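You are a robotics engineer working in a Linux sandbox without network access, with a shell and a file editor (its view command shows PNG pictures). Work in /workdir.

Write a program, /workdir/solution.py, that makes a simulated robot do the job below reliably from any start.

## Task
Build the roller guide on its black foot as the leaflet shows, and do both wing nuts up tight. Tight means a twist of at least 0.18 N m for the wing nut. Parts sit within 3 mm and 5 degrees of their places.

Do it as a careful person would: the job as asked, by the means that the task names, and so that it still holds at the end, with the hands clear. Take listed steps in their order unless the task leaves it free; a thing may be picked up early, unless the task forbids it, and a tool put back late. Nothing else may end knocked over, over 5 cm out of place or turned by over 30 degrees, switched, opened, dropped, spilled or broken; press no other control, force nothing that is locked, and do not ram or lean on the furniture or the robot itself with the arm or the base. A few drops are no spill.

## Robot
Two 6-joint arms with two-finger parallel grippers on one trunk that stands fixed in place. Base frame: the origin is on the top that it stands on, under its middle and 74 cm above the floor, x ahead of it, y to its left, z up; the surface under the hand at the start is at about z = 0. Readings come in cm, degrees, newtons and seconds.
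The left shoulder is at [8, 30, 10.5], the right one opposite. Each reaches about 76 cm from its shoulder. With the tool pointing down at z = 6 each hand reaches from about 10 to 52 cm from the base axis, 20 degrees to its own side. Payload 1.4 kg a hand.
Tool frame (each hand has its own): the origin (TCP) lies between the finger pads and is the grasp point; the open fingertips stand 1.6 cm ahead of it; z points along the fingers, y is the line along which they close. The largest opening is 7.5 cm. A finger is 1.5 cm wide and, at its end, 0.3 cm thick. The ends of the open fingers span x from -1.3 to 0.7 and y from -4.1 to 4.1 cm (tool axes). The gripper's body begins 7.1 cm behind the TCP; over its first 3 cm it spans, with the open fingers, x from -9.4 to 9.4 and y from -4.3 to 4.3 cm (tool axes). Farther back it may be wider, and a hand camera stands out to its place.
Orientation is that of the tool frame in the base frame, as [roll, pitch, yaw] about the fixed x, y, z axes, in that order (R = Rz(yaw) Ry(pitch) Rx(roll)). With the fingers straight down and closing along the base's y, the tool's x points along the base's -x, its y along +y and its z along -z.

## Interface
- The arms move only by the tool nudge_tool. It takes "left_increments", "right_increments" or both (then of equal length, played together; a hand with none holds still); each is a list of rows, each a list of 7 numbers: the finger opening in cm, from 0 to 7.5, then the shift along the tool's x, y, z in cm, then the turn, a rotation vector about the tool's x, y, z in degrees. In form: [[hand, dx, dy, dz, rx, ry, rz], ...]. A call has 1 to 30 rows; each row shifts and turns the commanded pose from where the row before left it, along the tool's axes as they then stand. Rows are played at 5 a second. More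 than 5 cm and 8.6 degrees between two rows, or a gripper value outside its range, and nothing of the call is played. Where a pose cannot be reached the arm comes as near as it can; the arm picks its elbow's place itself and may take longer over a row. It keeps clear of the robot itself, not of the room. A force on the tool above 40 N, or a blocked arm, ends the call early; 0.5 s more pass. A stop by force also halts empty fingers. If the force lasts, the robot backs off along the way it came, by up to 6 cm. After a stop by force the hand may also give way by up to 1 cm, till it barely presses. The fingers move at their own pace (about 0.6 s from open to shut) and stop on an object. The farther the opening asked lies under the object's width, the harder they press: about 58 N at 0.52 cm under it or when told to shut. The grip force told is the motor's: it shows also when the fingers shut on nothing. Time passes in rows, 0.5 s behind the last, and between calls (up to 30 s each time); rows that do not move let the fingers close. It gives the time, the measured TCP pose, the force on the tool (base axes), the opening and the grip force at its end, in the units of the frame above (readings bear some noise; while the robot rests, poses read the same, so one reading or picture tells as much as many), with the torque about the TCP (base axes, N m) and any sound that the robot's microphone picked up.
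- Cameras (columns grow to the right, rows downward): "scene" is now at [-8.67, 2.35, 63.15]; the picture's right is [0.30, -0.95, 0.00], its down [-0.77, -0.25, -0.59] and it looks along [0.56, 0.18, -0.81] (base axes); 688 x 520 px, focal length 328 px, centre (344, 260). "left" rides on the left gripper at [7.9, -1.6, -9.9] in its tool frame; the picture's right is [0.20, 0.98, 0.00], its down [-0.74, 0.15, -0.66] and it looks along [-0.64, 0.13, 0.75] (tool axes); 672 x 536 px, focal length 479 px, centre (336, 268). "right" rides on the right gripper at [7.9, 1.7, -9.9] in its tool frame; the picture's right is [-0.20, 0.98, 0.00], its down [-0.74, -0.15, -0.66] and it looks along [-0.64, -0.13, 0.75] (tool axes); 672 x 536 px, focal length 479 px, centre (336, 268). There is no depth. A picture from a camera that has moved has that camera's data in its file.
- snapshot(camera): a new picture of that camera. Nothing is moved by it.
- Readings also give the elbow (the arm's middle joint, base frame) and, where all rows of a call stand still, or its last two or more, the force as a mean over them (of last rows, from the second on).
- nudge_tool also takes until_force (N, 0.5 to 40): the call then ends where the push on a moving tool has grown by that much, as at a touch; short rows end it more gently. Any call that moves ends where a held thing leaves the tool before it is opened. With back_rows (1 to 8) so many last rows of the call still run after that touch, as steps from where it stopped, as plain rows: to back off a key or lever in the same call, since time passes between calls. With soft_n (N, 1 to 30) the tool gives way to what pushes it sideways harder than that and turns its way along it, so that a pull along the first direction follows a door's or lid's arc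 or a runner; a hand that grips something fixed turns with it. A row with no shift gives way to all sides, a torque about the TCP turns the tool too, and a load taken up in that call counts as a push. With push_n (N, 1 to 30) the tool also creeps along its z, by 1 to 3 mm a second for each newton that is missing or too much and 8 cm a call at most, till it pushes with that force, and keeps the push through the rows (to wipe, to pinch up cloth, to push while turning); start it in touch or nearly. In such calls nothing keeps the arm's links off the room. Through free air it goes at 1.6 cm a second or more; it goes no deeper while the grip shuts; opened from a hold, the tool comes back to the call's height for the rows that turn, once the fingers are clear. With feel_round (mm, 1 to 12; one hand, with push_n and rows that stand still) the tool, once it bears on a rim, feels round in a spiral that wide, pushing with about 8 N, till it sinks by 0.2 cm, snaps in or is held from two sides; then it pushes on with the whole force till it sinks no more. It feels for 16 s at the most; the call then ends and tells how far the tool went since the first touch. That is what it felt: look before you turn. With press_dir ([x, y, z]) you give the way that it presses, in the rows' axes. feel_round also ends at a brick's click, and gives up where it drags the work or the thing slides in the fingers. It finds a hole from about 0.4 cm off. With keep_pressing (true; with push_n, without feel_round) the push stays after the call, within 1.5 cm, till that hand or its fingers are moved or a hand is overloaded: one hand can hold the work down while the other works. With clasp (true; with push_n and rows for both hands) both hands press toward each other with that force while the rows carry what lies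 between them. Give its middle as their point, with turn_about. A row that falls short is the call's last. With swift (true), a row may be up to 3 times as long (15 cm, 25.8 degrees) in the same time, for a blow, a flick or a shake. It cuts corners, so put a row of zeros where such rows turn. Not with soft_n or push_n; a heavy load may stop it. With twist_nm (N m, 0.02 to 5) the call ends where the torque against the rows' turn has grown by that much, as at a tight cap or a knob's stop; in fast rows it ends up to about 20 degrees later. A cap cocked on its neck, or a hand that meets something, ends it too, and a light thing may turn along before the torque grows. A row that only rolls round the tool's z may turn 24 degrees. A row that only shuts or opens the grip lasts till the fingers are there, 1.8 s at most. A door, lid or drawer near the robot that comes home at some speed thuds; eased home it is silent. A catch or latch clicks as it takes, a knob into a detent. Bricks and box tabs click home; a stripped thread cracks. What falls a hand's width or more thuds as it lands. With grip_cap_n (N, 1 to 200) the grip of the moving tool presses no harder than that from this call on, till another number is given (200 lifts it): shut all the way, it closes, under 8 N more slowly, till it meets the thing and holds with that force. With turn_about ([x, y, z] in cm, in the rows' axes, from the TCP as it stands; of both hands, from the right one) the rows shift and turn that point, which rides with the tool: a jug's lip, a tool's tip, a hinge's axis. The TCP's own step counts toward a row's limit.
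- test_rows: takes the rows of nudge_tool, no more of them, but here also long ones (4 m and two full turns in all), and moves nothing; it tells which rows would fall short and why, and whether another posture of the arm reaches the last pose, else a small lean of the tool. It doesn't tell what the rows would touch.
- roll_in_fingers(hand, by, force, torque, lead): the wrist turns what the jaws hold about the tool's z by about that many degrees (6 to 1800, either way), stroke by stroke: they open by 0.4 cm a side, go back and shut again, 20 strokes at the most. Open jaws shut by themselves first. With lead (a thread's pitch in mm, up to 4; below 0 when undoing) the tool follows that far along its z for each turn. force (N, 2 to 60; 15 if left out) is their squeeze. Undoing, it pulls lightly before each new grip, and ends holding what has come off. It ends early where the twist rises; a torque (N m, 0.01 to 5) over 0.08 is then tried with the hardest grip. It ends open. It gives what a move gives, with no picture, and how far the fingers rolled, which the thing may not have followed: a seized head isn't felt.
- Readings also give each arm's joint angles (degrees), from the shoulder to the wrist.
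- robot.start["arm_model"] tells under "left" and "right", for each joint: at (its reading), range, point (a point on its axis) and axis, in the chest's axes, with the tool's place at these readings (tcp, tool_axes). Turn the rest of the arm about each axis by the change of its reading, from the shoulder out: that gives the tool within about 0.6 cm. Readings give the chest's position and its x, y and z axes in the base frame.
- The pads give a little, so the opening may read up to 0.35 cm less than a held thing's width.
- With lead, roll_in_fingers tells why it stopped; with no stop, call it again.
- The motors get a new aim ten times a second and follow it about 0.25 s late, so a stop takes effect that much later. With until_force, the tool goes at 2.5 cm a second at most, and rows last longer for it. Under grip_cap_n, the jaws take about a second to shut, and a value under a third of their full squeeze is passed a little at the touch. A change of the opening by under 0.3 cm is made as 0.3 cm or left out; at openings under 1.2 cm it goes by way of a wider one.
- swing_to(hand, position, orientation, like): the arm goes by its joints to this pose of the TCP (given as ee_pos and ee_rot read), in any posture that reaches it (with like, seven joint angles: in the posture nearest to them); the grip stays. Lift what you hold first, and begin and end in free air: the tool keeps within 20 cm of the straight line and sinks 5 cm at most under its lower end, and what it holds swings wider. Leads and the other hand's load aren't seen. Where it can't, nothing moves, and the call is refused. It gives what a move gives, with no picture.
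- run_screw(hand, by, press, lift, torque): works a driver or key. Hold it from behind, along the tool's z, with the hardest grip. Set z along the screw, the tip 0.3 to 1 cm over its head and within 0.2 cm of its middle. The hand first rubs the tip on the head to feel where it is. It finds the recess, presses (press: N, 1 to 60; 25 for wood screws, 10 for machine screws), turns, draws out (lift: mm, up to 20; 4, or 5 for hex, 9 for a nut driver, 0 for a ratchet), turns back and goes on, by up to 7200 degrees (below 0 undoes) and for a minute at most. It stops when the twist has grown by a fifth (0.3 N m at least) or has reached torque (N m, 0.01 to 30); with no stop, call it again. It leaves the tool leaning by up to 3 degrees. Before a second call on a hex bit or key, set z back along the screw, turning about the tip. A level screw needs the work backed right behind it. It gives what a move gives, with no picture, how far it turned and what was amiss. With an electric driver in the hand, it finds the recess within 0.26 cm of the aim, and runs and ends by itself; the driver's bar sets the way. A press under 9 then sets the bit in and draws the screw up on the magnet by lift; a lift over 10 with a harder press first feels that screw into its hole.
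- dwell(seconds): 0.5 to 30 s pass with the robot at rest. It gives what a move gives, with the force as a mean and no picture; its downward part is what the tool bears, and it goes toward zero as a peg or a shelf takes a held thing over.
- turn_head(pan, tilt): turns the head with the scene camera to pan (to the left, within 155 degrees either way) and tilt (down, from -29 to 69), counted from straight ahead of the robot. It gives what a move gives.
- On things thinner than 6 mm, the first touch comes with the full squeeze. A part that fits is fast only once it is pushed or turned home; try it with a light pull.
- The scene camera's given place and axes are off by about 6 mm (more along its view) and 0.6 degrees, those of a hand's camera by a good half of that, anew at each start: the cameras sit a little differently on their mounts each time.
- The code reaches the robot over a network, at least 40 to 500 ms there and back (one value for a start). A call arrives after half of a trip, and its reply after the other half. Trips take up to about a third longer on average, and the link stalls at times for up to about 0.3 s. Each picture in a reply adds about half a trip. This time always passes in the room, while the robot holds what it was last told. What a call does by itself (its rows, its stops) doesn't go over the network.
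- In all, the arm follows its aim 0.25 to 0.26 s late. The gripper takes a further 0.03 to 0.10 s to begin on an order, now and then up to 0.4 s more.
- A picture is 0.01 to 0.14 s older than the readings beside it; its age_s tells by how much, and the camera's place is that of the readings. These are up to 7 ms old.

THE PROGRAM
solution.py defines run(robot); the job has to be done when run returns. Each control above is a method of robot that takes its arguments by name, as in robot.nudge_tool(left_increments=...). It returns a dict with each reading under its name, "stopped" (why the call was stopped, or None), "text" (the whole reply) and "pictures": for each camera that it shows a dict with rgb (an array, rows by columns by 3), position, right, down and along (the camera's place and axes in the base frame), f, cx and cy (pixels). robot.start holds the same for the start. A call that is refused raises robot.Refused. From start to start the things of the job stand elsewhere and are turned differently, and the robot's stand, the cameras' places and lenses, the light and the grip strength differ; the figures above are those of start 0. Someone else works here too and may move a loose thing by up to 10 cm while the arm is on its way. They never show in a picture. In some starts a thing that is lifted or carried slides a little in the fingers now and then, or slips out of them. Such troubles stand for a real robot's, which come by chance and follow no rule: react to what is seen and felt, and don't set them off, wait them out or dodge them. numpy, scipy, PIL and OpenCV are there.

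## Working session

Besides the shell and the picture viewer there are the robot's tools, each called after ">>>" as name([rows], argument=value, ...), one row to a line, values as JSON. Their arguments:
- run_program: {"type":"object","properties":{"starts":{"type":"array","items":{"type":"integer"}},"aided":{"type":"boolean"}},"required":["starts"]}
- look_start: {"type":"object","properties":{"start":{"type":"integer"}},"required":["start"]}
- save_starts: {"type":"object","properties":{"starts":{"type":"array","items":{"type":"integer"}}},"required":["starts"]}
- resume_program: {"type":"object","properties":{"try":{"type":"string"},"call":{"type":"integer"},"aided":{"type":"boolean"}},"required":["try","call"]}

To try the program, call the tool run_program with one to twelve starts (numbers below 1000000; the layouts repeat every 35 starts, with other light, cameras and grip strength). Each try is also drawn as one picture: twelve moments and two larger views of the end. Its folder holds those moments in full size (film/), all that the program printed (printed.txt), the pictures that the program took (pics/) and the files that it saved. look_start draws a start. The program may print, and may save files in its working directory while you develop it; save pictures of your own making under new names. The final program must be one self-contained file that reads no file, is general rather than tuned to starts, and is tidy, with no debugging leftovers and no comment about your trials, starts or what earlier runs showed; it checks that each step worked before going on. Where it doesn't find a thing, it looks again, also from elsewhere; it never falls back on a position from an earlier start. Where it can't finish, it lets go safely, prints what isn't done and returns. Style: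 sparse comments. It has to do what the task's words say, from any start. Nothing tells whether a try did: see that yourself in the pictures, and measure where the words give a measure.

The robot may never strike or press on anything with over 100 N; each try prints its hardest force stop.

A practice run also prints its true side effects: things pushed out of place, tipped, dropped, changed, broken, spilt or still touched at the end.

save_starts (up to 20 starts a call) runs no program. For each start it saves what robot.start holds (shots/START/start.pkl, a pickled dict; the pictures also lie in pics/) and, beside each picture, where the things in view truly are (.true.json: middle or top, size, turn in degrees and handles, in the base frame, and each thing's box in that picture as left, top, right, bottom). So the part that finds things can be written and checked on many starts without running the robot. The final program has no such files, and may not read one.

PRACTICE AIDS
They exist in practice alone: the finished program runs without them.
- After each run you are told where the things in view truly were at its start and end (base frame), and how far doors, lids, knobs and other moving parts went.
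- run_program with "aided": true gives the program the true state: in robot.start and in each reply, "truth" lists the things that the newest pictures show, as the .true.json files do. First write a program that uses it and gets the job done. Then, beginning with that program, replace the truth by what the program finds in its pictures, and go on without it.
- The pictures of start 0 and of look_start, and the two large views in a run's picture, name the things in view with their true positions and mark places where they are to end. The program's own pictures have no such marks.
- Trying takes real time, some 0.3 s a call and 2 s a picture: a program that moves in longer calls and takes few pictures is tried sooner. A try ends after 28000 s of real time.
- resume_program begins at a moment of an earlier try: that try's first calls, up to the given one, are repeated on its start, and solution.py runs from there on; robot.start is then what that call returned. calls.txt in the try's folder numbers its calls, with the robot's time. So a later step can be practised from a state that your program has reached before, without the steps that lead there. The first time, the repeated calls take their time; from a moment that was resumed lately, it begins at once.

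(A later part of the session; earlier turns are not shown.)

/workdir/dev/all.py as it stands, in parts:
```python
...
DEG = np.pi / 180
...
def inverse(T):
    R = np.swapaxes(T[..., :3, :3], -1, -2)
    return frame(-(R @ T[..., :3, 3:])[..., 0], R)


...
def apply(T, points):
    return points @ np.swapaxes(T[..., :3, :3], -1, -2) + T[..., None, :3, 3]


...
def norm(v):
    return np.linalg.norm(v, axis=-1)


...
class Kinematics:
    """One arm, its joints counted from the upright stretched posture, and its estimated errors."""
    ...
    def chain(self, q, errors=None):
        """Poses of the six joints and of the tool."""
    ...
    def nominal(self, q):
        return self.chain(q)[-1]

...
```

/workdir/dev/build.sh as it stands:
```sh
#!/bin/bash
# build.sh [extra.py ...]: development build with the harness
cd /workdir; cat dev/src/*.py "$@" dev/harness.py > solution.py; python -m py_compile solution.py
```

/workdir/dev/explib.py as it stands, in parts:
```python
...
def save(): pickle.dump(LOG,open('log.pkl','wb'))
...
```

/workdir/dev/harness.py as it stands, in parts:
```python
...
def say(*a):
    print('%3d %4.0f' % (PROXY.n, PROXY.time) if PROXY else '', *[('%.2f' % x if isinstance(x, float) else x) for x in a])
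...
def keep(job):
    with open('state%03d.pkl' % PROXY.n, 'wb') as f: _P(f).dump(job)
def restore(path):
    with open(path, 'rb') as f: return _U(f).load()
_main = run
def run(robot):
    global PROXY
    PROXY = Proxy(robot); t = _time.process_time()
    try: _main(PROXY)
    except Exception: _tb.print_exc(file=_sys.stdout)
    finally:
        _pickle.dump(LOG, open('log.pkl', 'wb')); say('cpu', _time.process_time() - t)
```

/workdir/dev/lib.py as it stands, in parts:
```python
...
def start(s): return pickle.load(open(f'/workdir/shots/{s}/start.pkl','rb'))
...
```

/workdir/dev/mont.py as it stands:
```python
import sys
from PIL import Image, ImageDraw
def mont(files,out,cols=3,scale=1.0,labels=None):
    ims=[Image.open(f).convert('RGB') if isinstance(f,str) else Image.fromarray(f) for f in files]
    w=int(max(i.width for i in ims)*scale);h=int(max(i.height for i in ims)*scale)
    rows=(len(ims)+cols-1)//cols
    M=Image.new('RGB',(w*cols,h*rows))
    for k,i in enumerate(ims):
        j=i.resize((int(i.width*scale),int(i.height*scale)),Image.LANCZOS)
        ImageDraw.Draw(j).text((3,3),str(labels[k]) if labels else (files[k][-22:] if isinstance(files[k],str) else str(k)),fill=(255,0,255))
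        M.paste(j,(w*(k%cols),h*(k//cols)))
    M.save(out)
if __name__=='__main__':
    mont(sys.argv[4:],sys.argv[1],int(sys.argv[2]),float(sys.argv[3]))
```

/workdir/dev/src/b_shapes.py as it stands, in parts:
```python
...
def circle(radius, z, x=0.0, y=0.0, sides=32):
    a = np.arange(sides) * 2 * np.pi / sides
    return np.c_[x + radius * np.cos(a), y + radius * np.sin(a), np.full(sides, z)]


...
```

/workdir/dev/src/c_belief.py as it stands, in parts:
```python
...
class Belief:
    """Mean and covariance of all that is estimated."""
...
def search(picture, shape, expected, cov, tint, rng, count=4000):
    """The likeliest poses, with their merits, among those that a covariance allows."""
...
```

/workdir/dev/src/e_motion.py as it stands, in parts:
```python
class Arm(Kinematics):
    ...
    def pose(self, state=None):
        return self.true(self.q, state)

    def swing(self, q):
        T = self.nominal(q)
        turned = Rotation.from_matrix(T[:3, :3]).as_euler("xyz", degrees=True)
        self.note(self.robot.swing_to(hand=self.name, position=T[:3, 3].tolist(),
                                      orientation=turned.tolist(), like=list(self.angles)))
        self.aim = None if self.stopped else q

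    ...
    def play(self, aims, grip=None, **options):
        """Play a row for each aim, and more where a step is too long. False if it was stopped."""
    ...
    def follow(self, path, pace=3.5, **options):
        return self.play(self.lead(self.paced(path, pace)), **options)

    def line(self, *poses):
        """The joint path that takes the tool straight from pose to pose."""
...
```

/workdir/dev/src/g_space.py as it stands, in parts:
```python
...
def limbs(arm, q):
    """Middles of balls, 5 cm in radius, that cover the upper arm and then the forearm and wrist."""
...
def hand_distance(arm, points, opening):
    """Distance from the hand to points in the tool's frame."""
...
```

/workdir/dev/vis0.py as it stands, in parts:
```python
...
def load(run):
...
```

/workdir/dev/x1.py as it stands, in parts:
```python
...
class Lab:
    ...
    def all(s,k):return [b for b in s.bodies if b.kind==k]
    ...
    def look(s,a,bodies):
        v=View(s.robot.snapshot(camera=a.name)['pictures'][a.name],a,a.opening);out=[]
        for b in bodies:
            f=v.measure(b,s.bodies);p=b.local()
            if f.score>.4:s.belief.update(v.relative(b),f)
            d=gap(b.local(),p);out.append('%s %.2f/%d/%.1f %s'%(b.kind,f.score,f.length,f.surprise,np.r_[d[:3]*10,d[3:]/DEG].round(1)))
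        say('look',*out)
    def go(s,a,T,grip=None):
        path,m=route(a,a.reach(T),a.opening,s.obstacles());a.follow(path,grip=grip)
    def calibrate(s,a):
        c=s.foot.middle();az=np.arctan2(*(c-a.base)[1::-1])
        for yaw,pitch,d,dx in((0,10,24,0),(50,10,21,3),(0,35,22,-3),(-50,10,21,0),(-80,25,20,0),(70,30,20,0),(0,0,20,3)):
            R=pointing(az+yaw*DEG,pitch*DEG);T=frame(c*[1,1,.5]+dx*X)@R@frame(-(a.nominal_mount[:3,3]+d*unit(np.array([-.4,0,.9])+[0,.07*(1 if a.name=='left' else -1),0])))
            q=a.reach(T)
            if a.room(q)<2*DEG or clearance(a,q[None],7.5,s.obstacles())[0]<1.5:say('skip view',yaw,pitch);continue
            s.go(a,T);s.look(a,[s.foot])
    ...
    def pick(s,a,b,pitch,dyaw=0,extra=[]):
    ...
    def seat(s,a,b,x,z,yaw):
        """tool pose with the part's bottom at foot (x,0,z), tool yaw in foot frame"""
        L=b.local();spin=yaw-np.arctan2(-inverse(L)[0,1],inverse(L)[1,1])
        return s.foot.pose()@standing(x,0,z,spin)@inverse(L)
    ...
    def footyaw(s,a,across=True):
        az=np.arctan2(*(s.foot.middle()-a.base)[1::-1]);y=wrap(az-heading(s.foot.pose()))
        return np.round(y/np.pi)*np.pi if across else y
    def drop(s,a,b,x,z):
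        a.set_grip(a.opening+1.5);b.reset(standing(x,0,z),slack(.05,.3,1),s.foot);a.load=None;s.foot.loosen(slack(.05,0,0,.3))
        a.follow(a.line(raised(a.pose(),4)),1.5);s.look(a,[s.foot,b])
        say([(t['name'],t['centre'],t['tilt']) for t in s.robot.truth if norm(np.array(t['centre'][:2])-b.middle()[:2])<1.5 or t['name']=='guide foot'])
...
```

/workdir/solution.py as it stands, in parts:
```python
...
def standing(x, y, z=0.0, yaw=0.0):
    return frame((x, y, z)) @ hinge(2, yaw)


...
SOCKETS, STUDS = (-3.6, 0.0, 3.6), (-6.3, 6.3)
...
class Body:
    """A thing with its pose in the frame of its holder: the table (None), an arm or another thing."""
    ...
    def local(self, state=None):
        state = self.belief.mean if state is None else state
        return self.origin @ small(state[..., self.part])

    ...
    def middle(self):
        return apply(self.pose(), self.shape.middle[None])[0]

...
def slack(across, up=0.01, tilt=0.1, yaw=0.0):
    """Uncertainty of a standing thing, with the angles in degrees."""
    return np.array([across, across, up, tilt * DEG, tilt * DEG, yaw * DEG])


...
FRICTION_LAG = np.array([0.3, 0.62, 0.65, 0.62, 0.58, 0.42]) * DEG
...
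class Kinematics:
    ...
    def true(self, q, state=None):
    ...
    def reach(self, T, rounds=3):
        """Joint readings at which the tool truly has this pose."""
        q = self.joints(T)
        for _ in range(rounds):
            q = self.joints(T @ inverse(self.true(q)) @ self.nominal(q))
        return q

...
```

```bash
cd /workdir; cat > dev/t10.py <<'E'
from lib import *
import re
O=pickle.load(open('runs/010_start29/out.pkl','rb'));a=Kinematics(start(29),'left',Belief())
rows=[]
def feats(q,w):
    T=a.nominal(q);b=limbs(a,q);ch=a.chain(q);inv=inverse(T)
    pole=np.outer(np.arange(0,60,1.),Z);base=a.base*[1,1,0]+np.outer(np.arange(0,7.),Z)
    d=lambda P:hand_distance(a,apply(inv,P),w).min()
    cam=(T@a.nominal_mount)[:3,3]
    return dict(pole_hand=d(pole),pole_low=d(pole[:2]),pole_limb=norm(b[6:,:2]).min(),base_hand=d(base),sh_hand=d(b[:1]),up_hand=d(b[1:5]))
for Q,w,t in O:
    m=re.search(r'short: row ([\d, ]+)',t);bad=set(map(int,m[1].replace(',',' ').split())) if m else set()
    isbad=np.array([i+5 in bad for i in range(len(Q))])
    if isbad.all() or 4 in bad or 5 in bad:continue
    i=isbad.argmax() if isbad.any() else len(Q)
    rows.append((isbad.any(),[feats(q,w) for q in Q[:i+1]],Q[min(i,len(Q)-1)],t))
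keys=list(rows[0][1][0]);print(keys)
good=np.array([[f[k] for k in keys] for b,F,q,t in rows for f in (F[:-1] if b else F)]);print('good min',good.min(0),'2%',np.percentile(good,.5,0))
bad=np.array([[F[-1][k] for k in keys]+list(q/DEG) for b,F,q,t in rows if b]);
print(bad[np.argsort(bad[:,2])].round(1)[::2])
print(set(re.findall(r': ([a-z][^;]+); short',' '.join(t for *_,t in O))))
E
python dev/t10.py
```

```text
['pole_hand', 'pole_low', 'pole_limb', 'base_hand', 'sh_hand', 'up_hand']
good min [-1.549  4.069  2.84   4.281  1.793  1.817] 2% [-0.595  5.021  4.672  5.16   2.947  2.546]
[[  0.7   4.7   2.  ...  69.8 -25.3 -63.2]
 [ -1.8   7.1   2.4 ...  68.7 -12.6 -33.1]
 [  1.8   5.4   3.3 ...  69.3 -23.6 -90.6]
 ...
 [ 17.9  27.2  30.6 ...  66.5   4.5  15.5]
 [ 12.4  20.4  30.6 ...  86.8  -3.3 -46.1]
 [ 13.7  21.1  30.6 ...  73.1  17.1  52.1]]
{"row 6, 7, 8, 9, 10, 11, 12, 13, 14, 15, 16, 17, 18, 19, 20, 21, 22, 23, 24, 25, 26, 27, 28 (row 6: the arm would meet the robot's body", "row 5, 6, 7, 8, 9, 10, 11, 12, 21, 22, 23, 24, 25, 26, 27, 28 (row 5: the arm would meet the robot's body", "row 5, 6, 21, 22, 23, 24, 25, 26, 27, 28 (row 5: the arm would meet the robot's body", "row 19, 20, 21, 22, 23, 24, 25, 26, 27, 28 (row 19: the arm would meet the robot's body", "row 4, 5, 6, 7, 8, 9, 10, 11, 12, 13, 14, 15, 20, 21, 22, 23, 24, 25, 26, 27, 28 (row 4: the arm would meet the robot's body", "row 17, 18, 19, 20, 21, 22, 23, 24 (row 17: the arm would meet the robot's body", "row 21, 22, 23, 24, 25, 26, 27, 28 (row 21: the arm would meet the robot's body", "row 17, 18, 19, 20, 21, 22, 23, 24, 25, 26, 27 (row 17: the arm would meet the robot's body", "row 18, 19, 22, 23, 24 (row 18: the arm would meet the robot's body", "row 5, 6, 7, 22, 23, 24, 25, 26, 27, 28 (row 5: the arm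 would meet the robot's body", "row 18, 19 (row 18: the arm would meet the robot's body", "row 17, 18, 19, 20, 21, 22, 23, 24, 25, 26 (row 17: the arm would meet the robot's body", "row 14, 15, 16, 17, 18, 19, 20, 21, 22, 23, 24 (row 14: the arm would meet the robot's body", "row 11, 12, 13, 14, 15, 16, 17, 18, 19, 20, 21, 22, 23, 24, 25, 26, 27, 28 (row 11: the arm would meet the robot's body", "row 19 (row 19: the arm would meet the robot's body", "row 16, 17, 18, 19, 20, 21, 22, 23, 24, 25 (row 16: the arm would meet the robot's body", "row 25, 26, 27 (row 25: the arm would meet the robot's body", "row 11, 12, 13, 14, 15, 16, 17, 18, 19, 20, 21, 22, 23, 24 (row 11: the arm would meet the robot's body", "row 19, 20 (row 19: the arm would meet the robot's body", "row 22, 23, 24, 25, 26, 27 (row 22: the arm would meet the robot's body", "row 17, 18, 19, 20, 21, 22, 23, 24, 25, 26, 27, 28 (row 17: the arm would meet the robot's body", "row 15, 16, 17, 18, 19, 20, 21, 22, 23, 24, 25, 26, 27, 28 (row 15: the arm would meet the robot's body", "row 25, 26 (row 25: the arm would meet the robot's body", "row 19, 20, 21, 22, 23, 24, 25, 26, 27 (row 19: the arm would meet the robot's body", "row 19, 20, 21, 22 (row 19: the arm would meet the robot's body", "row 21, 22, 23, 24 (row 21: the arm would meet the robot's body", "row 3, 4, 5, 6, 7, 8, 9, 10, 11, 12, 13, 14, 15, 16, 17, 18, 19, 20, 21, 22, 23, 24, 25, 26, 27, 28 (row 3: the arm would meet the robot's body", "row 18, 19, 20, 21, 22 (row 18: the arm would meet the robot's body", "row 20 (row 20: the arm would meet the robot's body", "row 23, 24 (row 23: the arm would meet the robot's body", "row 25, 26, 27, 28 (row 25: the arm would meet the robot's body", "row 20, 21, 22, 23, 24, 25, 26, 27 (row 20: the arm would meet the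 robot's body", "row 7, 8, 9, 10, 11, 12, 13, 14, 15, 16, 17, 18, 19, 20, 21, 22, 23, 24, 25, 26, 27 (row 7: the arm would meet the robot's body", "row 5, 6, 7, 14, 15, 16, 17, 18, 19, 20, 21, 22, 23, 24, 25, 26, 27, 28 (row 5: the arm would meet the robot's body", "row 19, 20, 21, 22, 23 (row 19: the arm would meet the robot's body", "row 18, 19, 20, 21, 22, 23, 24, 25, 26, 27 (row 18: the arm would meet the robot's body", "row 5, 6, 18, 19, 20, 21, 22, 23, 24, 25 (row 5: the arm would meet the robot's body", "row 5, 6, 14, 15, 16, 17, 18, 19, 20, 21, 22, 23, 24, 25, 26, 27, 28 (row 5: the arm would meet the robot's body", "row 5, 6, 7, 11, 12, 13, 14, 15, 16, 17, 18, 19, 20, 21, 22, 23, 24, 25, 26, 27, 28 (row 5: the arm would meet the robot's body", "row 5, 6, 21, 22, 23 (row 5: the arm would meet the robot's body", "row 20, 21 (row 20: the arm would meet the robot's body", "row 17, 18, 19, 20 (row 17: the arm would meet the robot's body", "row 18, 19, 20, 21, 22, 23 (row 18: the arm would meet the robot's body", "row 10, 11, 12, 13, 14, 15, 16, 17, 18, 19, 20, 21, 22, 23, 24, 25, 26, 27 (row 10: the arm would meet the robot's body", "row 13, 14, 15, 16, 17, 18, 19, 20, 21, 22, 23, 24, 25, 26, 27, 28 (row 13: the arm would meet the robot's body", "row 16, 17, 18, 19, 20, 21, 22, 23, 24, 25, 26 (row 16: the arm would meet the robot's body", "row 14, 15, 16, 17, 18, 19, 20, 21, 22, 23, 24, 25, 26 (row 14: the arm would meet the robot's body", "row 3, 4, 5, 6, 7, 8, 9, 10, 11, 12, 13, 14, 15, 16, 17, 18, 21, 22, 23, 24, 25, 26, 27, 28 (row 3: the arm would meet the robot's body", "row 19, 20, 21, 22, 23, 24 (row 19: the arm would meet the robot's body", "row 16, 17, 18, 19, 20, 21, 22, 23, 24, 25, 26, 27, 28 (row 16: the arm would meet the robot's body", "row 12, 13, 14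, 15, 16, 17, 18, 19, 20, 21, 22, 23 (row 12: the arm would meet the robot's body", "row 17, 18, 19, 20, 21, 22, 23, 24, 25 (row 17: the arm would meet the robot's body", "row 4, 5, 6, 7, 8, 9, 10, 11, 12, 13, 22, 23, 24, 25, 26, 27, 28 (row 4: the arm would meet the robot's body", "row 5, 6, 7, 8, 20, 21, 22, 23, 24, 25, 26 (row 5: the arm would meet the robot's body", "row 14, 15, 16, 17, 18, 19, 20, 21, 22, 23, 24, 25, 26, 27, 28 (row 14: the arm would meet the robot's body", "row 17, 18, 19, 20, 21 (row 17: the arm would meet the robot's body", "row 19, 20, 21 (row 19: the arm would meet the robot's body", "row 5, 6, 7, 8, 9, 10, 11, 12, 13, 14, 15, 16, 17, 18, 19, 20, 21, 22, 23, 24, 25, 26, 27, 28 (row 5: the arm would meet the robot's body", "row 25 (row 25: the arm would meet the robot's body", "row 5, 6, 7, 8, 9, 21, 22, 23, 24, 25, 26, 27, 28 (row 5: the arm would meet the robot's body", "row 18, 19, 20, 21, 22, 23, 24 (row 18: the arm would meet the robot's body", "row 20, 21, 22, 23, 24 (row 20: the arm would meet the robot's body", "row 20, 21, 22, 23, 24, 25, 26, 27, 28 (row 20: the arm would meet the robot's body", "row 20, 21, 22, 23 (row 20: the arm would meet the robot's body", "row 22, 23, 24, 25, 26, 27, 28 (row 22: the arm would meet the robot's body", "row 22, 23, 24 (row 22: the arm would meet the robot's body", "row 8, 9, 10, 11, 12, 13, 14, 15, 16, 17, 18, 19, 20, 21, 22, 23, 24, 25, 26 (row 8: the arm would meet the robot's body", "row 24, 25, 26, 27, 28 (row 24: the arm would meet the robot's body", "row 8, 9, 10, 11, 12, 13, 14, 15, 16, 17, 18, 19, 20, 21, 22, 23, 24, 25, 26, 27, 28 (row 8: the arm would meet the robot's body", "row 18, 19, 20, 21, 22, 23, 24, 25, 26, 27, 28 (row 18: the arm would meet the robot's body", "row 5, 6, 7, 8, 9, 10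, 11, 12, 13, 14, 15, 16, 17, 18, 23, 24, 25, 26, 27, 28 (row 5: the arm would meet the robot's body", "row 7, 8, 9, 10, 11, 12, 13, 14, 15, 16, 17, 18, 19, 20, 21, 22, 23, 24 (row 7: the arm would meet the robot's body", "row 24, 25, 26, 27 (row 24: the arm would meet the robot's body", "row 22, 23, 24, 25 (row 22: the arm would meet the robot's body", "row 19, 20, 21, 22, 23, 24, 25 (row 19: the arm would meet the robot's body", "row 22, 23, 24, 25, 26 (row 22: the arm would meet the robot's body", "row 27, 28 (row 27: the arm would meet the robot's body", "row 5, 6, 7, 8, 21, 22, 23, 24, 25, 26, 27, 28 (row 5: the arm would meet the robot's body", "row 26, 27, 28 (row 26: the arm would meet the robot's body", "row 20, 21, 22, 23, 24, 25 (row 20: the arm would meet the robot's body", "row 5, 6, 7, 8, 9, 10, 11, 12, 13, 14, 15, 16, 20, 21, 22, 23 (row 5: the arm would meet the robot's body", "row 4, 5, 6, 7, 8, 9, 10, 11, 12, 13, 14, 15, 16, 17, 18, 19, 20, 21, 22, 23, 24, 25, 26, 27, 28 (row 4: the arm would meet the robot's body", "row 20, 21, 22, 23, 24, 25, 26 (row 20: the arm would meet the robot's body", "row 23, 24, 25, 26, 27, 28 (row 23: the arm would meet the robot's body", "row 5, 18, 19, 20, 21, 22, 23 (row 5: the arm would meet the robot's body", "row 14, 15, 16, 17, 18, 19, 20, 21, 22, 23, 24, 25, 26, 27 (row 14: the arm would meet the robot's body", "row 20, 21, 22 (row 20: the arm would meet the robot's body", "row 26 (row 26: the arm would meet the robot's body", "row 5, 6, 13, 14, 15, 16, 17, 18, 19, 20, 21, 22, 23, 24, 25, 26, 27, 28 (row 5: the arm would meet the robot's body"}
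```

```bash
cd /workdir; sed -i '$d' dev/t10.py; sed -i '$d' dev/t10.py; cat >> dev/t10.py <<'E'
im=np.full((600,1200,3),255,np.uint8)
def put(o,x,y,c):cv2.circle(im,(int(o+50+x*35),int(550-y*35)),2,c,-1)
for arr,c in((good,(0,160,0)),(bad,(255,0,0))):
    for f in arr:
        if min(f[3:6])>9 or f[0]<5 and min(f[3:6])>7:put(0,f[0],f[2],c)
        if f[0]>8:put(600,f[5],min(f[3],f[4]),c)
for o in(0,600):
    for k in range(0,16,2):
        cv2.putText(im,str(k),(o+45+k*35,580),0,.4,(0,0,0));cv2.putText(im,str(k),(o+5,555-k*35),0,.4,(0,0,0))
Image.fromarray(im).save('v/m.png')
for b,F,q,t in rows:
    f=F[-1]
    if b and f['pole_hand']>6 and min(f['base_hand'],f['sh_hand'],f['up_hand'])>5.5:print({k:round(float(v),1) for k,v in f.items()},(q/DEG).round(),a.nominal(q)[:3,3].round(1))
E
python dev/t10.py | tail -20
```

```text
['pole_hand', 'pole_low', 'pole_limb', 'base_hand', 'sh_hand', 'up_hand']
good min [-1.549  4.069  2.84   4.281  1.793  1.817] 2% [-0.595  5.021  4.672  5.16   2.947  2.546]
{'pole_hand': 27.0, 'pole_low': 40.2, 'pole_limb': 25.6, 'base_hand': 9.6, 'sh_hand': 7.3, 'up_hand': 6.8} [ 51. -17. 130.  71.  -6.  60.] [10.4 44.3  2.7]
{'pole_hand': 24.0, 'pole_low': 35.4, 'pole_limb': 20.5, 'base_hand': 7.3, 'sh_hand': 5.6, 'up_hand': 6.0} [ 95. -29. 124.  80.  -7. -56.] [ 6.3 44.2  6.9]
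{'pole_hand': 13.1, 'pole_low': 21.7, 'pole_limb': 30.3, 'base_hand': 9.3, 'sh_hand': 6.1, 'up_hand': 6.0} [ -3. -38. 120.  99.   3. -80.] [15.4 24.3 11.2]
{'pole_hand': 25.5, 'pole_low': 38.5, 'pole_limb': 22.0, 'base_hand': 9.6, 'sh_hand': 7.6, 'up_hand': 8.0} [ 73. -24. 128.  80.  18. 104.] [11.4 44.   4. ]
{'pole_hand': 26.5, 'pole_low': 39.5, 'pole_limb': 20.1, 'base_hand': 9.1, 'sh_hand': 7.1, 'up_hand': 8.3} [ 77. -28. 127.  82.   5.  95.] [ 6.4 45.   5.7]
{'pole_hand': 24.4, 'pole_low': 36.5, 'pole_limb': 19.1, 'base_hand': 8.0, 'sh_hand': 6.1, 'up_hand': 7.7} [ 78. -31. 124.  84.  -7. -70.] [10.8 42.5  7.3]
```

View /workdir/v/m.png

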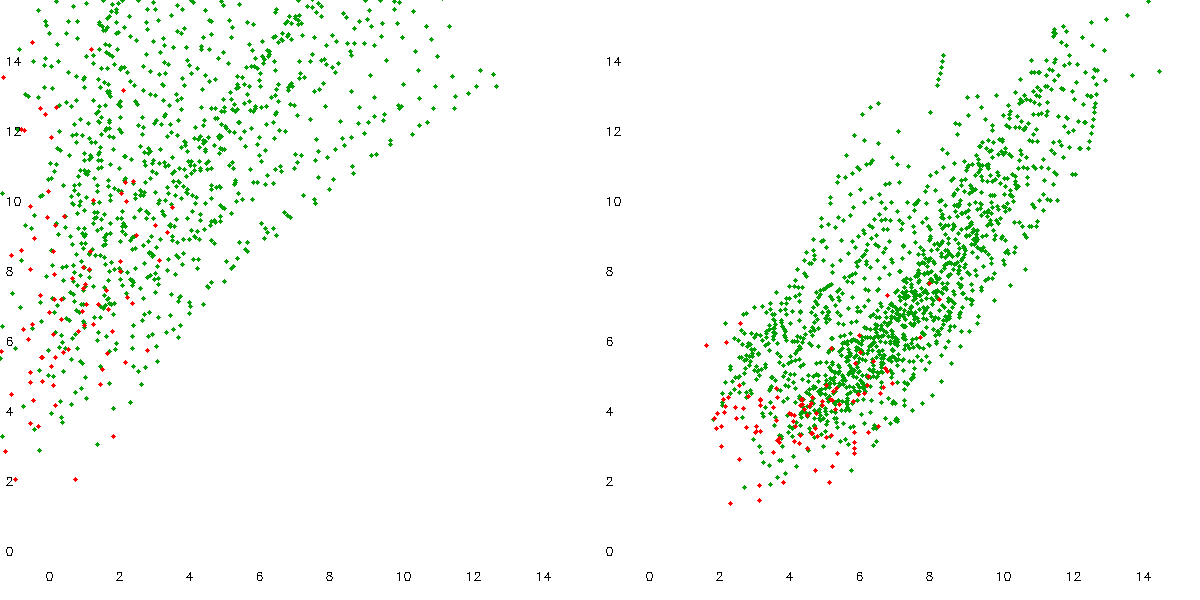

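```bash
cd /workdir
python - <<'E'
s=open('dev/src/e_motion.py').read()
s=s.rstrip('\n')+'''

    def rates(self, point):
        """How a point of the tool moves with each joint."""
        places = apply(self.true(self.q + np.vstack([np.zeros(6), 1e-4 * np.eye(6)])), point[None])[:, 0]
        return places[0], (places[1:] - places[0]).T / 1e-4

    def aim_at(self, point, goal, tolerance):
        """Work the wrist till the shoulder alone would bring a point of the tool down on the goal."""
        for attempt in range(8):
            place, rates = self.rates(point)
            rates, miss = (v - np.multiply.outer(rates[:, 1], v[2]) / rates[2, 1] for v in (rates, goal - place))
            if norm(miss) < tolerance * (1 + attempt / 8):
                break
            step = np.zeros(6)
            step[3:5] = np.linalg.solve(rates[:2, 3:5], miss[:2])
            step[np.abs(step) * norm(rates.T) < 0.6 * tolerance] = 0
            run_up, lead = np.sign(step) * DEG, np.sign(step) * FRICTION_LAG
            there = self.q + step
            self.play([there - run_up - lead] * 2 + [there - share * run_up + lead for share in (0.6, 0.3, 0.1, 0)])
        return norm(miss), attempt

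    def sink(self, point, depth):
        """The path that lowers a point of the tool with the shoulder alone."""
        return self.q + np.outer((0.5, 1), np.eye(6)[1]) * -depth / self.rates(point)[1][2, 1]


'''
open('dev/src/e_motion.py','w').write(s)
s=open('dev/x1.py').read();s=s[:s.index('def run(')];open('dev/lab.py','w').write(s)
E
cat > dev/x4.py <<'E'
def tr(s,name):return [(t['centre'],t['yaw'],t['tilt']) for t in s.robot.truth if t['name'] in name and norm(np.array(t['centre'][:2])-s.foot.middle()[:2])<9]
def put(s,a,b,x,top,depth,rest,yaw,release=True,tol=.06):
    P=lambda z:s.seat(a,b,x,z,yaw)
    s.go(a,P(top+2.0));s.look(a,[s.foot,b]);say('hover',s.miss(b,x))
    for k in range(3):
        a.follow(a.line(P(top+1.0),P(top+.35)),1.0);s.look(a,[s.foot,b]);say('near',s.miss(b,x))
        tip=b.local()[:3,3];say('aim',a.aim_at(tip,apply(s.foot.pose(),np.array([[x,0,top]]))[0],tol),s.miss(b,x))
        h=s.miss(b,x)[2]/10-top
        path=a.sink(tip,h+min(depth,.4))
        if depth>.6:path=np.vstack([path,a.reach(P(top-depth))])
        a.follow(path,.2);say('in',s.miss(b,x),a.force,a.opening);s.look(a,[s.foot,b]);say('in',s.miss(b,x))
        if s.miss(b,x)[2]/10<top-depth+.4 or not release:break
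    if release:s.drop(a,b,x,rest)
def run(robot):
    s=Lab(robot);a=s.arms['left']
    s.bodies.append(Body(s.belief,'nut',standing(12.3,-2.1,0,36*DEG),slack(.3,.01,.05,2)))
    a.swing(a.q+np.array([0,-8,0,0,0,0])*DEG)
    s.calibrate(a)
    for b,x,p in zip(s.all('spacer'),STUDS,(10,18)):
        s.pick(a,b,p*DEG);put(s,a,b,x,6.7,1.5,1.6,s.footyaw(a));keep(s)
    b=s.all('rail')[0];s.pick(a,b,5*DEG);keep(s);put(s,a,b,0,6.7,1.9,4.8,s.footyaw(a));keep(s)
    b=s.all('nut')[0];s.pick(a,b,0);keep(s)
    put(s,a,b,6.3,6.7,.6,6.7,s.footyaw(a,False)+95*DEG,False);say(tr(s,['wing nut']));keep(s)
E
dev/build.sh dev/lab.py dev/x4.py
```

```text
(no output)
```

>>> run_program(starts=[15], aided=true)

```text
start 15: the program ran to its end; ended at 119 s after 81 calls; force stops 0; side effects: rg nut1 is still touched; picture: runs/011_start15/film.png
truly, at the start (base frame, cm): guide foot middle [35.4, 27.8, 3.4], turned -163.0 degrees; steel axle middle [45.3, 52.2, 3.1], turned -98.0 degrees; thrust washer middle [26.9, 52.5, 1.9], turned -96.0 degrees; bronze bush middle [45.8, 37.2, 1.4], turned -87.0 degrees; guide roller middle [36.8, -27.1, 1.3], turned -21.0 degrees; steel axle middle [44.6, 47.8, 3.1], turned -98.0 degrees; thrust washer middle [26.4, 47.5, 1.9], turned -96.0 degrees; bronze bush middle [17.9, 33.9, 1.4], turned -20.0 degrees; guide roller middle [20.4, 14.5, 1.3], turned 121.0 degrees; steel axle middle [44.0, 43.3, 3.1], turned -98.0 degrees; thrust washer middle [25.9, 42.5, 1.9], turned -96.0 degrees; bronze bush middle [47.8, 57.8, 1.4], turned 158.0 degrees; guide roller middle [26.2, -5.0, 1.3], turned 125.0 degrees; top rail middle [23.8, 5.5, 0.6], turned -7.0 degrees; spacer middle [42.8, 16.1, 1.6], turned 60.0 degrees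; spacer middle [39.2, -2.9, 2.4], turned -140.0 degrees
truly, at the end (base frame, cm): guide foot middle [35.3, 27.8, 3.4], turned -163.0 degrees; steel axle middle [45.3, 52.2, 3.1], turned -98.0 degrees; thrust washer middle [26.9, 52.5, 1.9], turned -96.0 degrees; guide roller middle [36.8, -27.1, 1.3], turned -21.0 degrees; steel axle middle [44.6, 47.8, 3.1], turned -98.0 degrees; thrust washer middle [26.4, 47.5, 1.9], turned -96.0 degrees; bronze bush middle [17.9, 33.9, 1.4], turned -20.0 degrees; guide roller middle [20.4, 14.5, 1.3], turned 121.0 degrees; steel axle middle [44.0, 43.3, 3.1], turned -98.0 degrees; thrust washer middle [25.9, 42.5, 1.9], turned -96.0 degrees; bronze bush middle [47.8, 57.8, 1.4], turned 158.0 degrees; guide roller middle [26.2, -5.0, 1.3], turned 125.0 degrees; top rail middle [35.4, 27.8, 5.4], turned 16.0 degrees; spacer middle [29.2, 26.0, 3.2], turned -80.0 degrees; wing nut middle [29.3, 26.0, 7.4], turned -89.0 degrees; wing nut middle [48.2, 15.0, 0.9], turned -134.0 degrees
156/1.1 [-0.1 -0.3  0.   0.  -0.  -0. ] spacer 0.87/163/0.9 [ 0.2  0.  -0.6 -0.1  0.7  0. ]
 46   63 [('guide foot', [35.4, 27.8, 3.4], 0), ('spacer', [29.3, 25.9, 3.2], 0)]
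 48   66 look rail 0.86/1289/0.9 [-1.2 -0.8  0.   0.   0.  -0.4]
 49   68 at grasp [-0.4 -0.5 -0.7] [0.1 0.  0.2]
 50   68 look rail 0.85/1758/2.0 [ 0.1  0.   0.  -0.  -0.   0. ]
 50   68 at grasp [-1.  -0.3 -1.1] [0.  0.1 0.3]
 51   70 shut 3.06 [-0.78  1.22  1.71] [-1.2 -0.8 -0.9] [0.2 0.2 0.2]
 52   72 lifted 3.06 [-1.2  2.4 -3. ]
 53   72 look rail 0.83/1482/0.6 [-0.1 -0.5 -0.1  0.1 -0.1 -0.2]
 53   72 in hand [ 1.   0.5  0.8  0.3 -0.3 -0. ]
 55   75 look foot 0.98/269/1.7 [-0.  -0.2 -0.  -0.   0.   0. ] rail 0.85/1479/1.6 [-0.1 -0.1  0.1 -0.2  0.1  0. ]
 55   75 hover [ 1.6 -0.3 86.5 -0.7  0.1]
 57   77 look foot 0.96/512/3.8 [-0.1  0.2 -0.   0.   0.  -0.1] rail 0.83/1479/1.1 [-0.   0.   0.1  0.1  0.   0. ]
 57   77 near [ 1.1 -0.8 69.3 -0.1  0.4]
 59   81 aim (np.float64(0.030868966318221044), 2) [-0.4  0.2 68.   0.1  0.4]
 60   84 in [-0.1 -0.1 48.  -0.4  0.3] [ 3.5 -0.5  1.9] 3.06
 61   84 look foot 0.92/667/1.5 [-0. -0. -0. -0.  0.  0.] rail 0.83/1391/1.1 [-0.   0.   0.   0.1  0.   0. ]
 61   84 in [ 0.2  0.  48.1 -0.5  0.4]
 64   88 look foot 0.95/604/0.6 [ 0.  -0.2  0.   0.  -0.   0. ] rail 0.85/1361/1.2 [ 0.   0.4  0.1 -0.7 -0.1  0. ]
 64   88 [('guide foot', [35.4, 27.8, 3.4], 0), ('top rail', [35.4, 27.7, 5.4], 0)]
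 66   94 look nut 0.76/333/1.0 [-2.1  0.5  0.   0.  -0.  -0. ]
 67   97 at grasp [ 0.8  0.3 -0.8] [ 0.   0.1 -0.1]
 68   97 look nut 0.57/414/2.2 [ 0.3 -0.1  0.   0.   0.   0.2]
 68   97 at grasp [ 0.1  0.6 -1. ] [-0.   0.2  0.1]
 69   98 shut 1.29 [ 0.38 -0.89  2.44] [ 0.3 -0.  -1.5] [-0.2  0.1  0. ]
 70  100 lifted 1.29 [-0.7 -1.9 -2.5]
 71  100 look nut 0.68/369/1.6 [ 0.5 -1.1  0.5 -0.  -1.2  1.3]
 71  100 in hand [ 0.2 -0.8  2.   0.2 -1.1  1.3]
 74  109 look foot 0.93/639/1.3 [ 0.1 -0.  -0.  -0.  -0.   0. ] nut 0.64/374/0.8 [ 0.2  0.   0.3  0.1  0.1 -0.1]
 74  109 hover [ 1.7 -1.1 86.  -0.7  0.8]
 76  111 look foot 0.91/946/2.1 [-0.1  0.1 -0.   0.  -0.   0. ] nut 0.63/375/0.6 [ 0.2  0.   0.2 -0.1  0.1 -0. ]
 76  111 near [ 1.5  0.  69.7 -0.4  0.2]
 79  116 aim (np.float64(0.08236930164570798), 3) [ 0.4 -0.1 69.6 -0.1  0.5]
 80  118 in [ 1.8  0.1 64.8 -1.7  0.8] [-3.3  1.1  2. ] 1.29
 81  118 look foot 0.86/1038/5.1 [ 0.  -0.   0.   0.  -0.  -0.1] nut 0.60/376/0.5 [0.1 0.  0.1 0.  0.  0. ]
 81  118 in [ 1.1  0.2 65.1 -1.5  0.7]
 81  118 []
 81  118 cpu 5.31
```

```bash
cd /workdir; cut -c1-200 runs/011_start15/printed.txt | tail -n +11 | head -62; ls runs/011_start15
```

```text
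 14   23 at grasp [ 0.6 -1.1  0.8] [ 0.2 -0.2 -0.2]
 15   23 look spacer 0.80/336/2.1 [0.1 0.  0.  0.  0.  0. ]
 15   23 at grasp [ 0.6 -1.7  0.4] [ 0.1 -0.1 -0.1]
 16   24 shut 1.16 [ 0.82 -0.49  1.38] [ 0.4 -1.3 -0.1] [ 0.1 -0.1 -0.1]
 17   26 lifted 1.16 [-1.7  0.4 -2.1]
 18   26 look spacer 0.90/196/1.3 [-0.6 -0.7  0.3 -1.6 -0.2 -0. ]
 18   26 in hand [ 0.3  0.4  0.4 -1.5 -0.4 -0.1]
 20   29 look foot 0.93/878/2.9 [-0.1 -0.1  0.  -0.  -0.   0.4] spacer 0.90/199/0.3 [-0.   0.1  0.1 -0.1 -0.1  0. ]
 20   29 hover [ 3.   0.2 86.2 -0.6  0.1]
 22   30 look foot 0.90/961/1.5 [-0.  0.  0.  0.  0. -0.] spacer 0.89/199/0.2 [ 0. -0. -0.  0. -0.  0.]
 22   30 near [ 2.   0.5 68.5 -0.3 -0. ]
 23   33 aim (np.float64(0.016703597492615803), 1) [ 0.   0.1 68.5  0.1  0.3]
 24   35 in [ 0.5  0.4 49.1 -0.4  0.2] [4.3 0.2 1.6] 1.16
 25   35 look foot 0.92/973/2.1 [-0.1  0.1  0.   0.   0.  -0. ] spacer 0.89/199/0.2 [-0.  0.  0. -0. -0.  0.]
 25   35 in [ 0.8 -0.1 49.  -0.4  0.2]
 28   38 look foot 0.94/744/1.9 [ 0.2  0.7  0.  -0.   0.  -0.2] spacer 0.92/193/1.1 [ 0.1  0.   0.6 -0.4  1.   0. ]
 28   38 [('guide foot', [35.4, 27.8, 3.4], 0), ('spacer', [41.4, 29.6, 3.2], 0)]
 30   42 look spacer 0.87/284/1.3 [ 0.9  1.3  0.   0.  -0.  -0. ]
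 31   45 at grasp [ 0.  -1.   0.4] [-0.1  0.1 -0. ]
 32   45 look spacer 0.78/345/2.3 [-0.3 -0.3  0.   0.  -0.  -0. ]
 32   45 at grasp [-0.1 -1.2 -0.7] [-0.3  0.3  0.1]
 33   46 shut 1.19 [-0.52  0.79  1.94] [-0.  -1.1 -1.5] [-0.3  0.3 -0. ]
 34   48 lifted 1.19 [-5.9  4.7 -3. ]
 35   48 look spacer 0.85/196/0.6 [ 0.2 -0.3  0.2  0.6  0.4 -0. ]
 35   48 in hand [-0.4 -1.   1.7  0.9  0.1 -0.1]
 37   51 look foot 0.92/1106/3.6 [-0.  -0.3  0.   0.   0.   0.1] spacer 0.85/197/0.6 [ 0.  -0.2  0.2  0.2  0.1 -0. ]
 37   51 hover [-0.3  2.  90.1  1.2 -0.3]
 39   53 look foot 0.88/1179/2.0 [ 0.  0.  0.  0. -0.  0.] spacer 0.80/199/0.4 [-0.  -0.1  0.1  0.1  0.1 -0. ]
 39   53 near [-0.7 -0.6 68.4 -0.4  0.2]
 41   57 aim (np.float64(0.040961248064944486), 2) [-0.3  0.5 68.1 -0.3  0.2]
 42   60 in [-0.   0.7 51.6 -0.1  0.1] [ 2.5 -0.6  1.5] 1.19
 43   60 look foot 0.82/1227/3.5 [-0.   0.1  0.   0.  -0.   0. ] spacer 0.83/199/0.3 [ 0.  -0.1  0.1  0.1  0.  -0. ]
 43   60 in [-0.  -0.  51.5 -0.1  0.1]
 46   63 look foot 0.95/1156/1.1 [-0.1 -0.3  0.   0.  -0.  -0. ] spacer 0.87/163/0.9 [ 0.2  0.  -0.6 -0.1  0.7  0. ]
 46   63 [('guide foot', [35.4, 27.8, 3.4], 0), ('spacer', [29.3, 25.9, 3.2], 0)]
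 48   66 look rail 0.86/1289/0.9 [-1.2 -0.8  0.   0.   0.  -0.4]
 49   68 at grasp [-0.4 -0.5 -0.7] [0.1 0.  0.2]
 50   68 look rail 0.85/1758/2.0 [ 0.1  0.   0.  -0.  -0.   0. ]
 50   68 at grasp [-1.  -0.3 -1.1] [0.  0.1 0.3]
 51   70 shut 3.06 [-0.78  1.22  1.71] [-1.2 -0.8 -0.9] [0.2 0.2 0.2]
 52   72 lifted 3.06 [-1.2  2.4 -3. ]
 53   72 look rail 0.83/1482/0.6 [-0.1 -0.5 -0.1  0.1 -0.1 -0.2]
 53   72 in hand [ 1.   0.5  0.8  0.3 -0.3 -0. ]
 55   75 look foot 0.98/269/1.7 [-0.  -0.2 -0.  -0.   0.   0. ] rail 0.85/1479/1.6 [-0.1 -0.1  0.1 -0.2  0.1  0. ]
 55   75 hover [ 1.6 -0.3 86.5 -0.7  0.1]
 57   77 look foot 0.96/512/3.8 [-0.1  0.2 -0.   0.   0.  -0.1] rail 0.83/1479/1.1 [-0.   0.   0.1  0.1  0.   0. ]
 57   77 near [ 1.1 -0.8 69.3 -0.1  0.4]
 59   81 aim (np.float64(0.030868966318221044), 2) [-0.4  0.2 68.   0.1  0.4]
 60   84 in [-0.1 -0.1 48.  -0.4  0.3] [ 3.5 -0.5  1.9] 3.06
 61   84 look foot 0.92/667/1.5 [-0. -0. -0. -0.  0.  0.] rail 0.83/1391/1.1 [-0.   0.   0.   0.1  0.   0. ]
 61   84 in [ 0.2  0.  48.1 -0.5  0.4]
 64   88 look foot 0.95/604/0.6 [ 0.  -0.2  0.   0.  -0.   0. ] rail 0.85/1361/1.2 [ 0.   0.4  0.1 -0.7 -0.1  0. ]
 64   88 [('guide foot', [35.4, 27.8, 3.4], 0), ('top rail', [35.4, 27.7, 5.4], 0)]
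 66   94 look nut 0.76/333/1.0 [-2.1  0.5  0.   0.  -0.  -0. ]
 67   97 at grasp [ 0.8  0.3 -0.8] [ 0.   0.1 -0.1]
 68   97 look nut 0.57/414/2.2 [ 0.3 -0.1  0.   0.   0.   0.2]
 68   97 at grasp [ 0.1  0.6 -1. ] [-0.   0.2  0.1]
 69   98 shut 1.29 [ 0.38 -0.89  2.44] [ 0.3 -0.  -1.5] [-0.2  0.1  0. ]
 70  100 lifted 1.29 [-0.7 -1.9 -2.5]
 71  100 look nut 0.68/369/1.6 [ 0.5 -1.1  0.5 -0.  -1.2  1.3]
 71  100 in hand [ 0.2 -0.8  2.   0.2 -1.1  1.3]
 74  109 look foot 0.93/639/1.3 [ 0.1 -0.  -0.  -0.  -0.   0. ] nut 0.64/374/0.8 [ 0.2  0.   0.3  0.1  0.1 -0.1]
calls.txt
film
film.png
log.pkl
pics
printed.txt
solution.py
state028.pkl
state046.pkl
state053.pkl
state064.pkl
state071.pkl
state081.pkl
```

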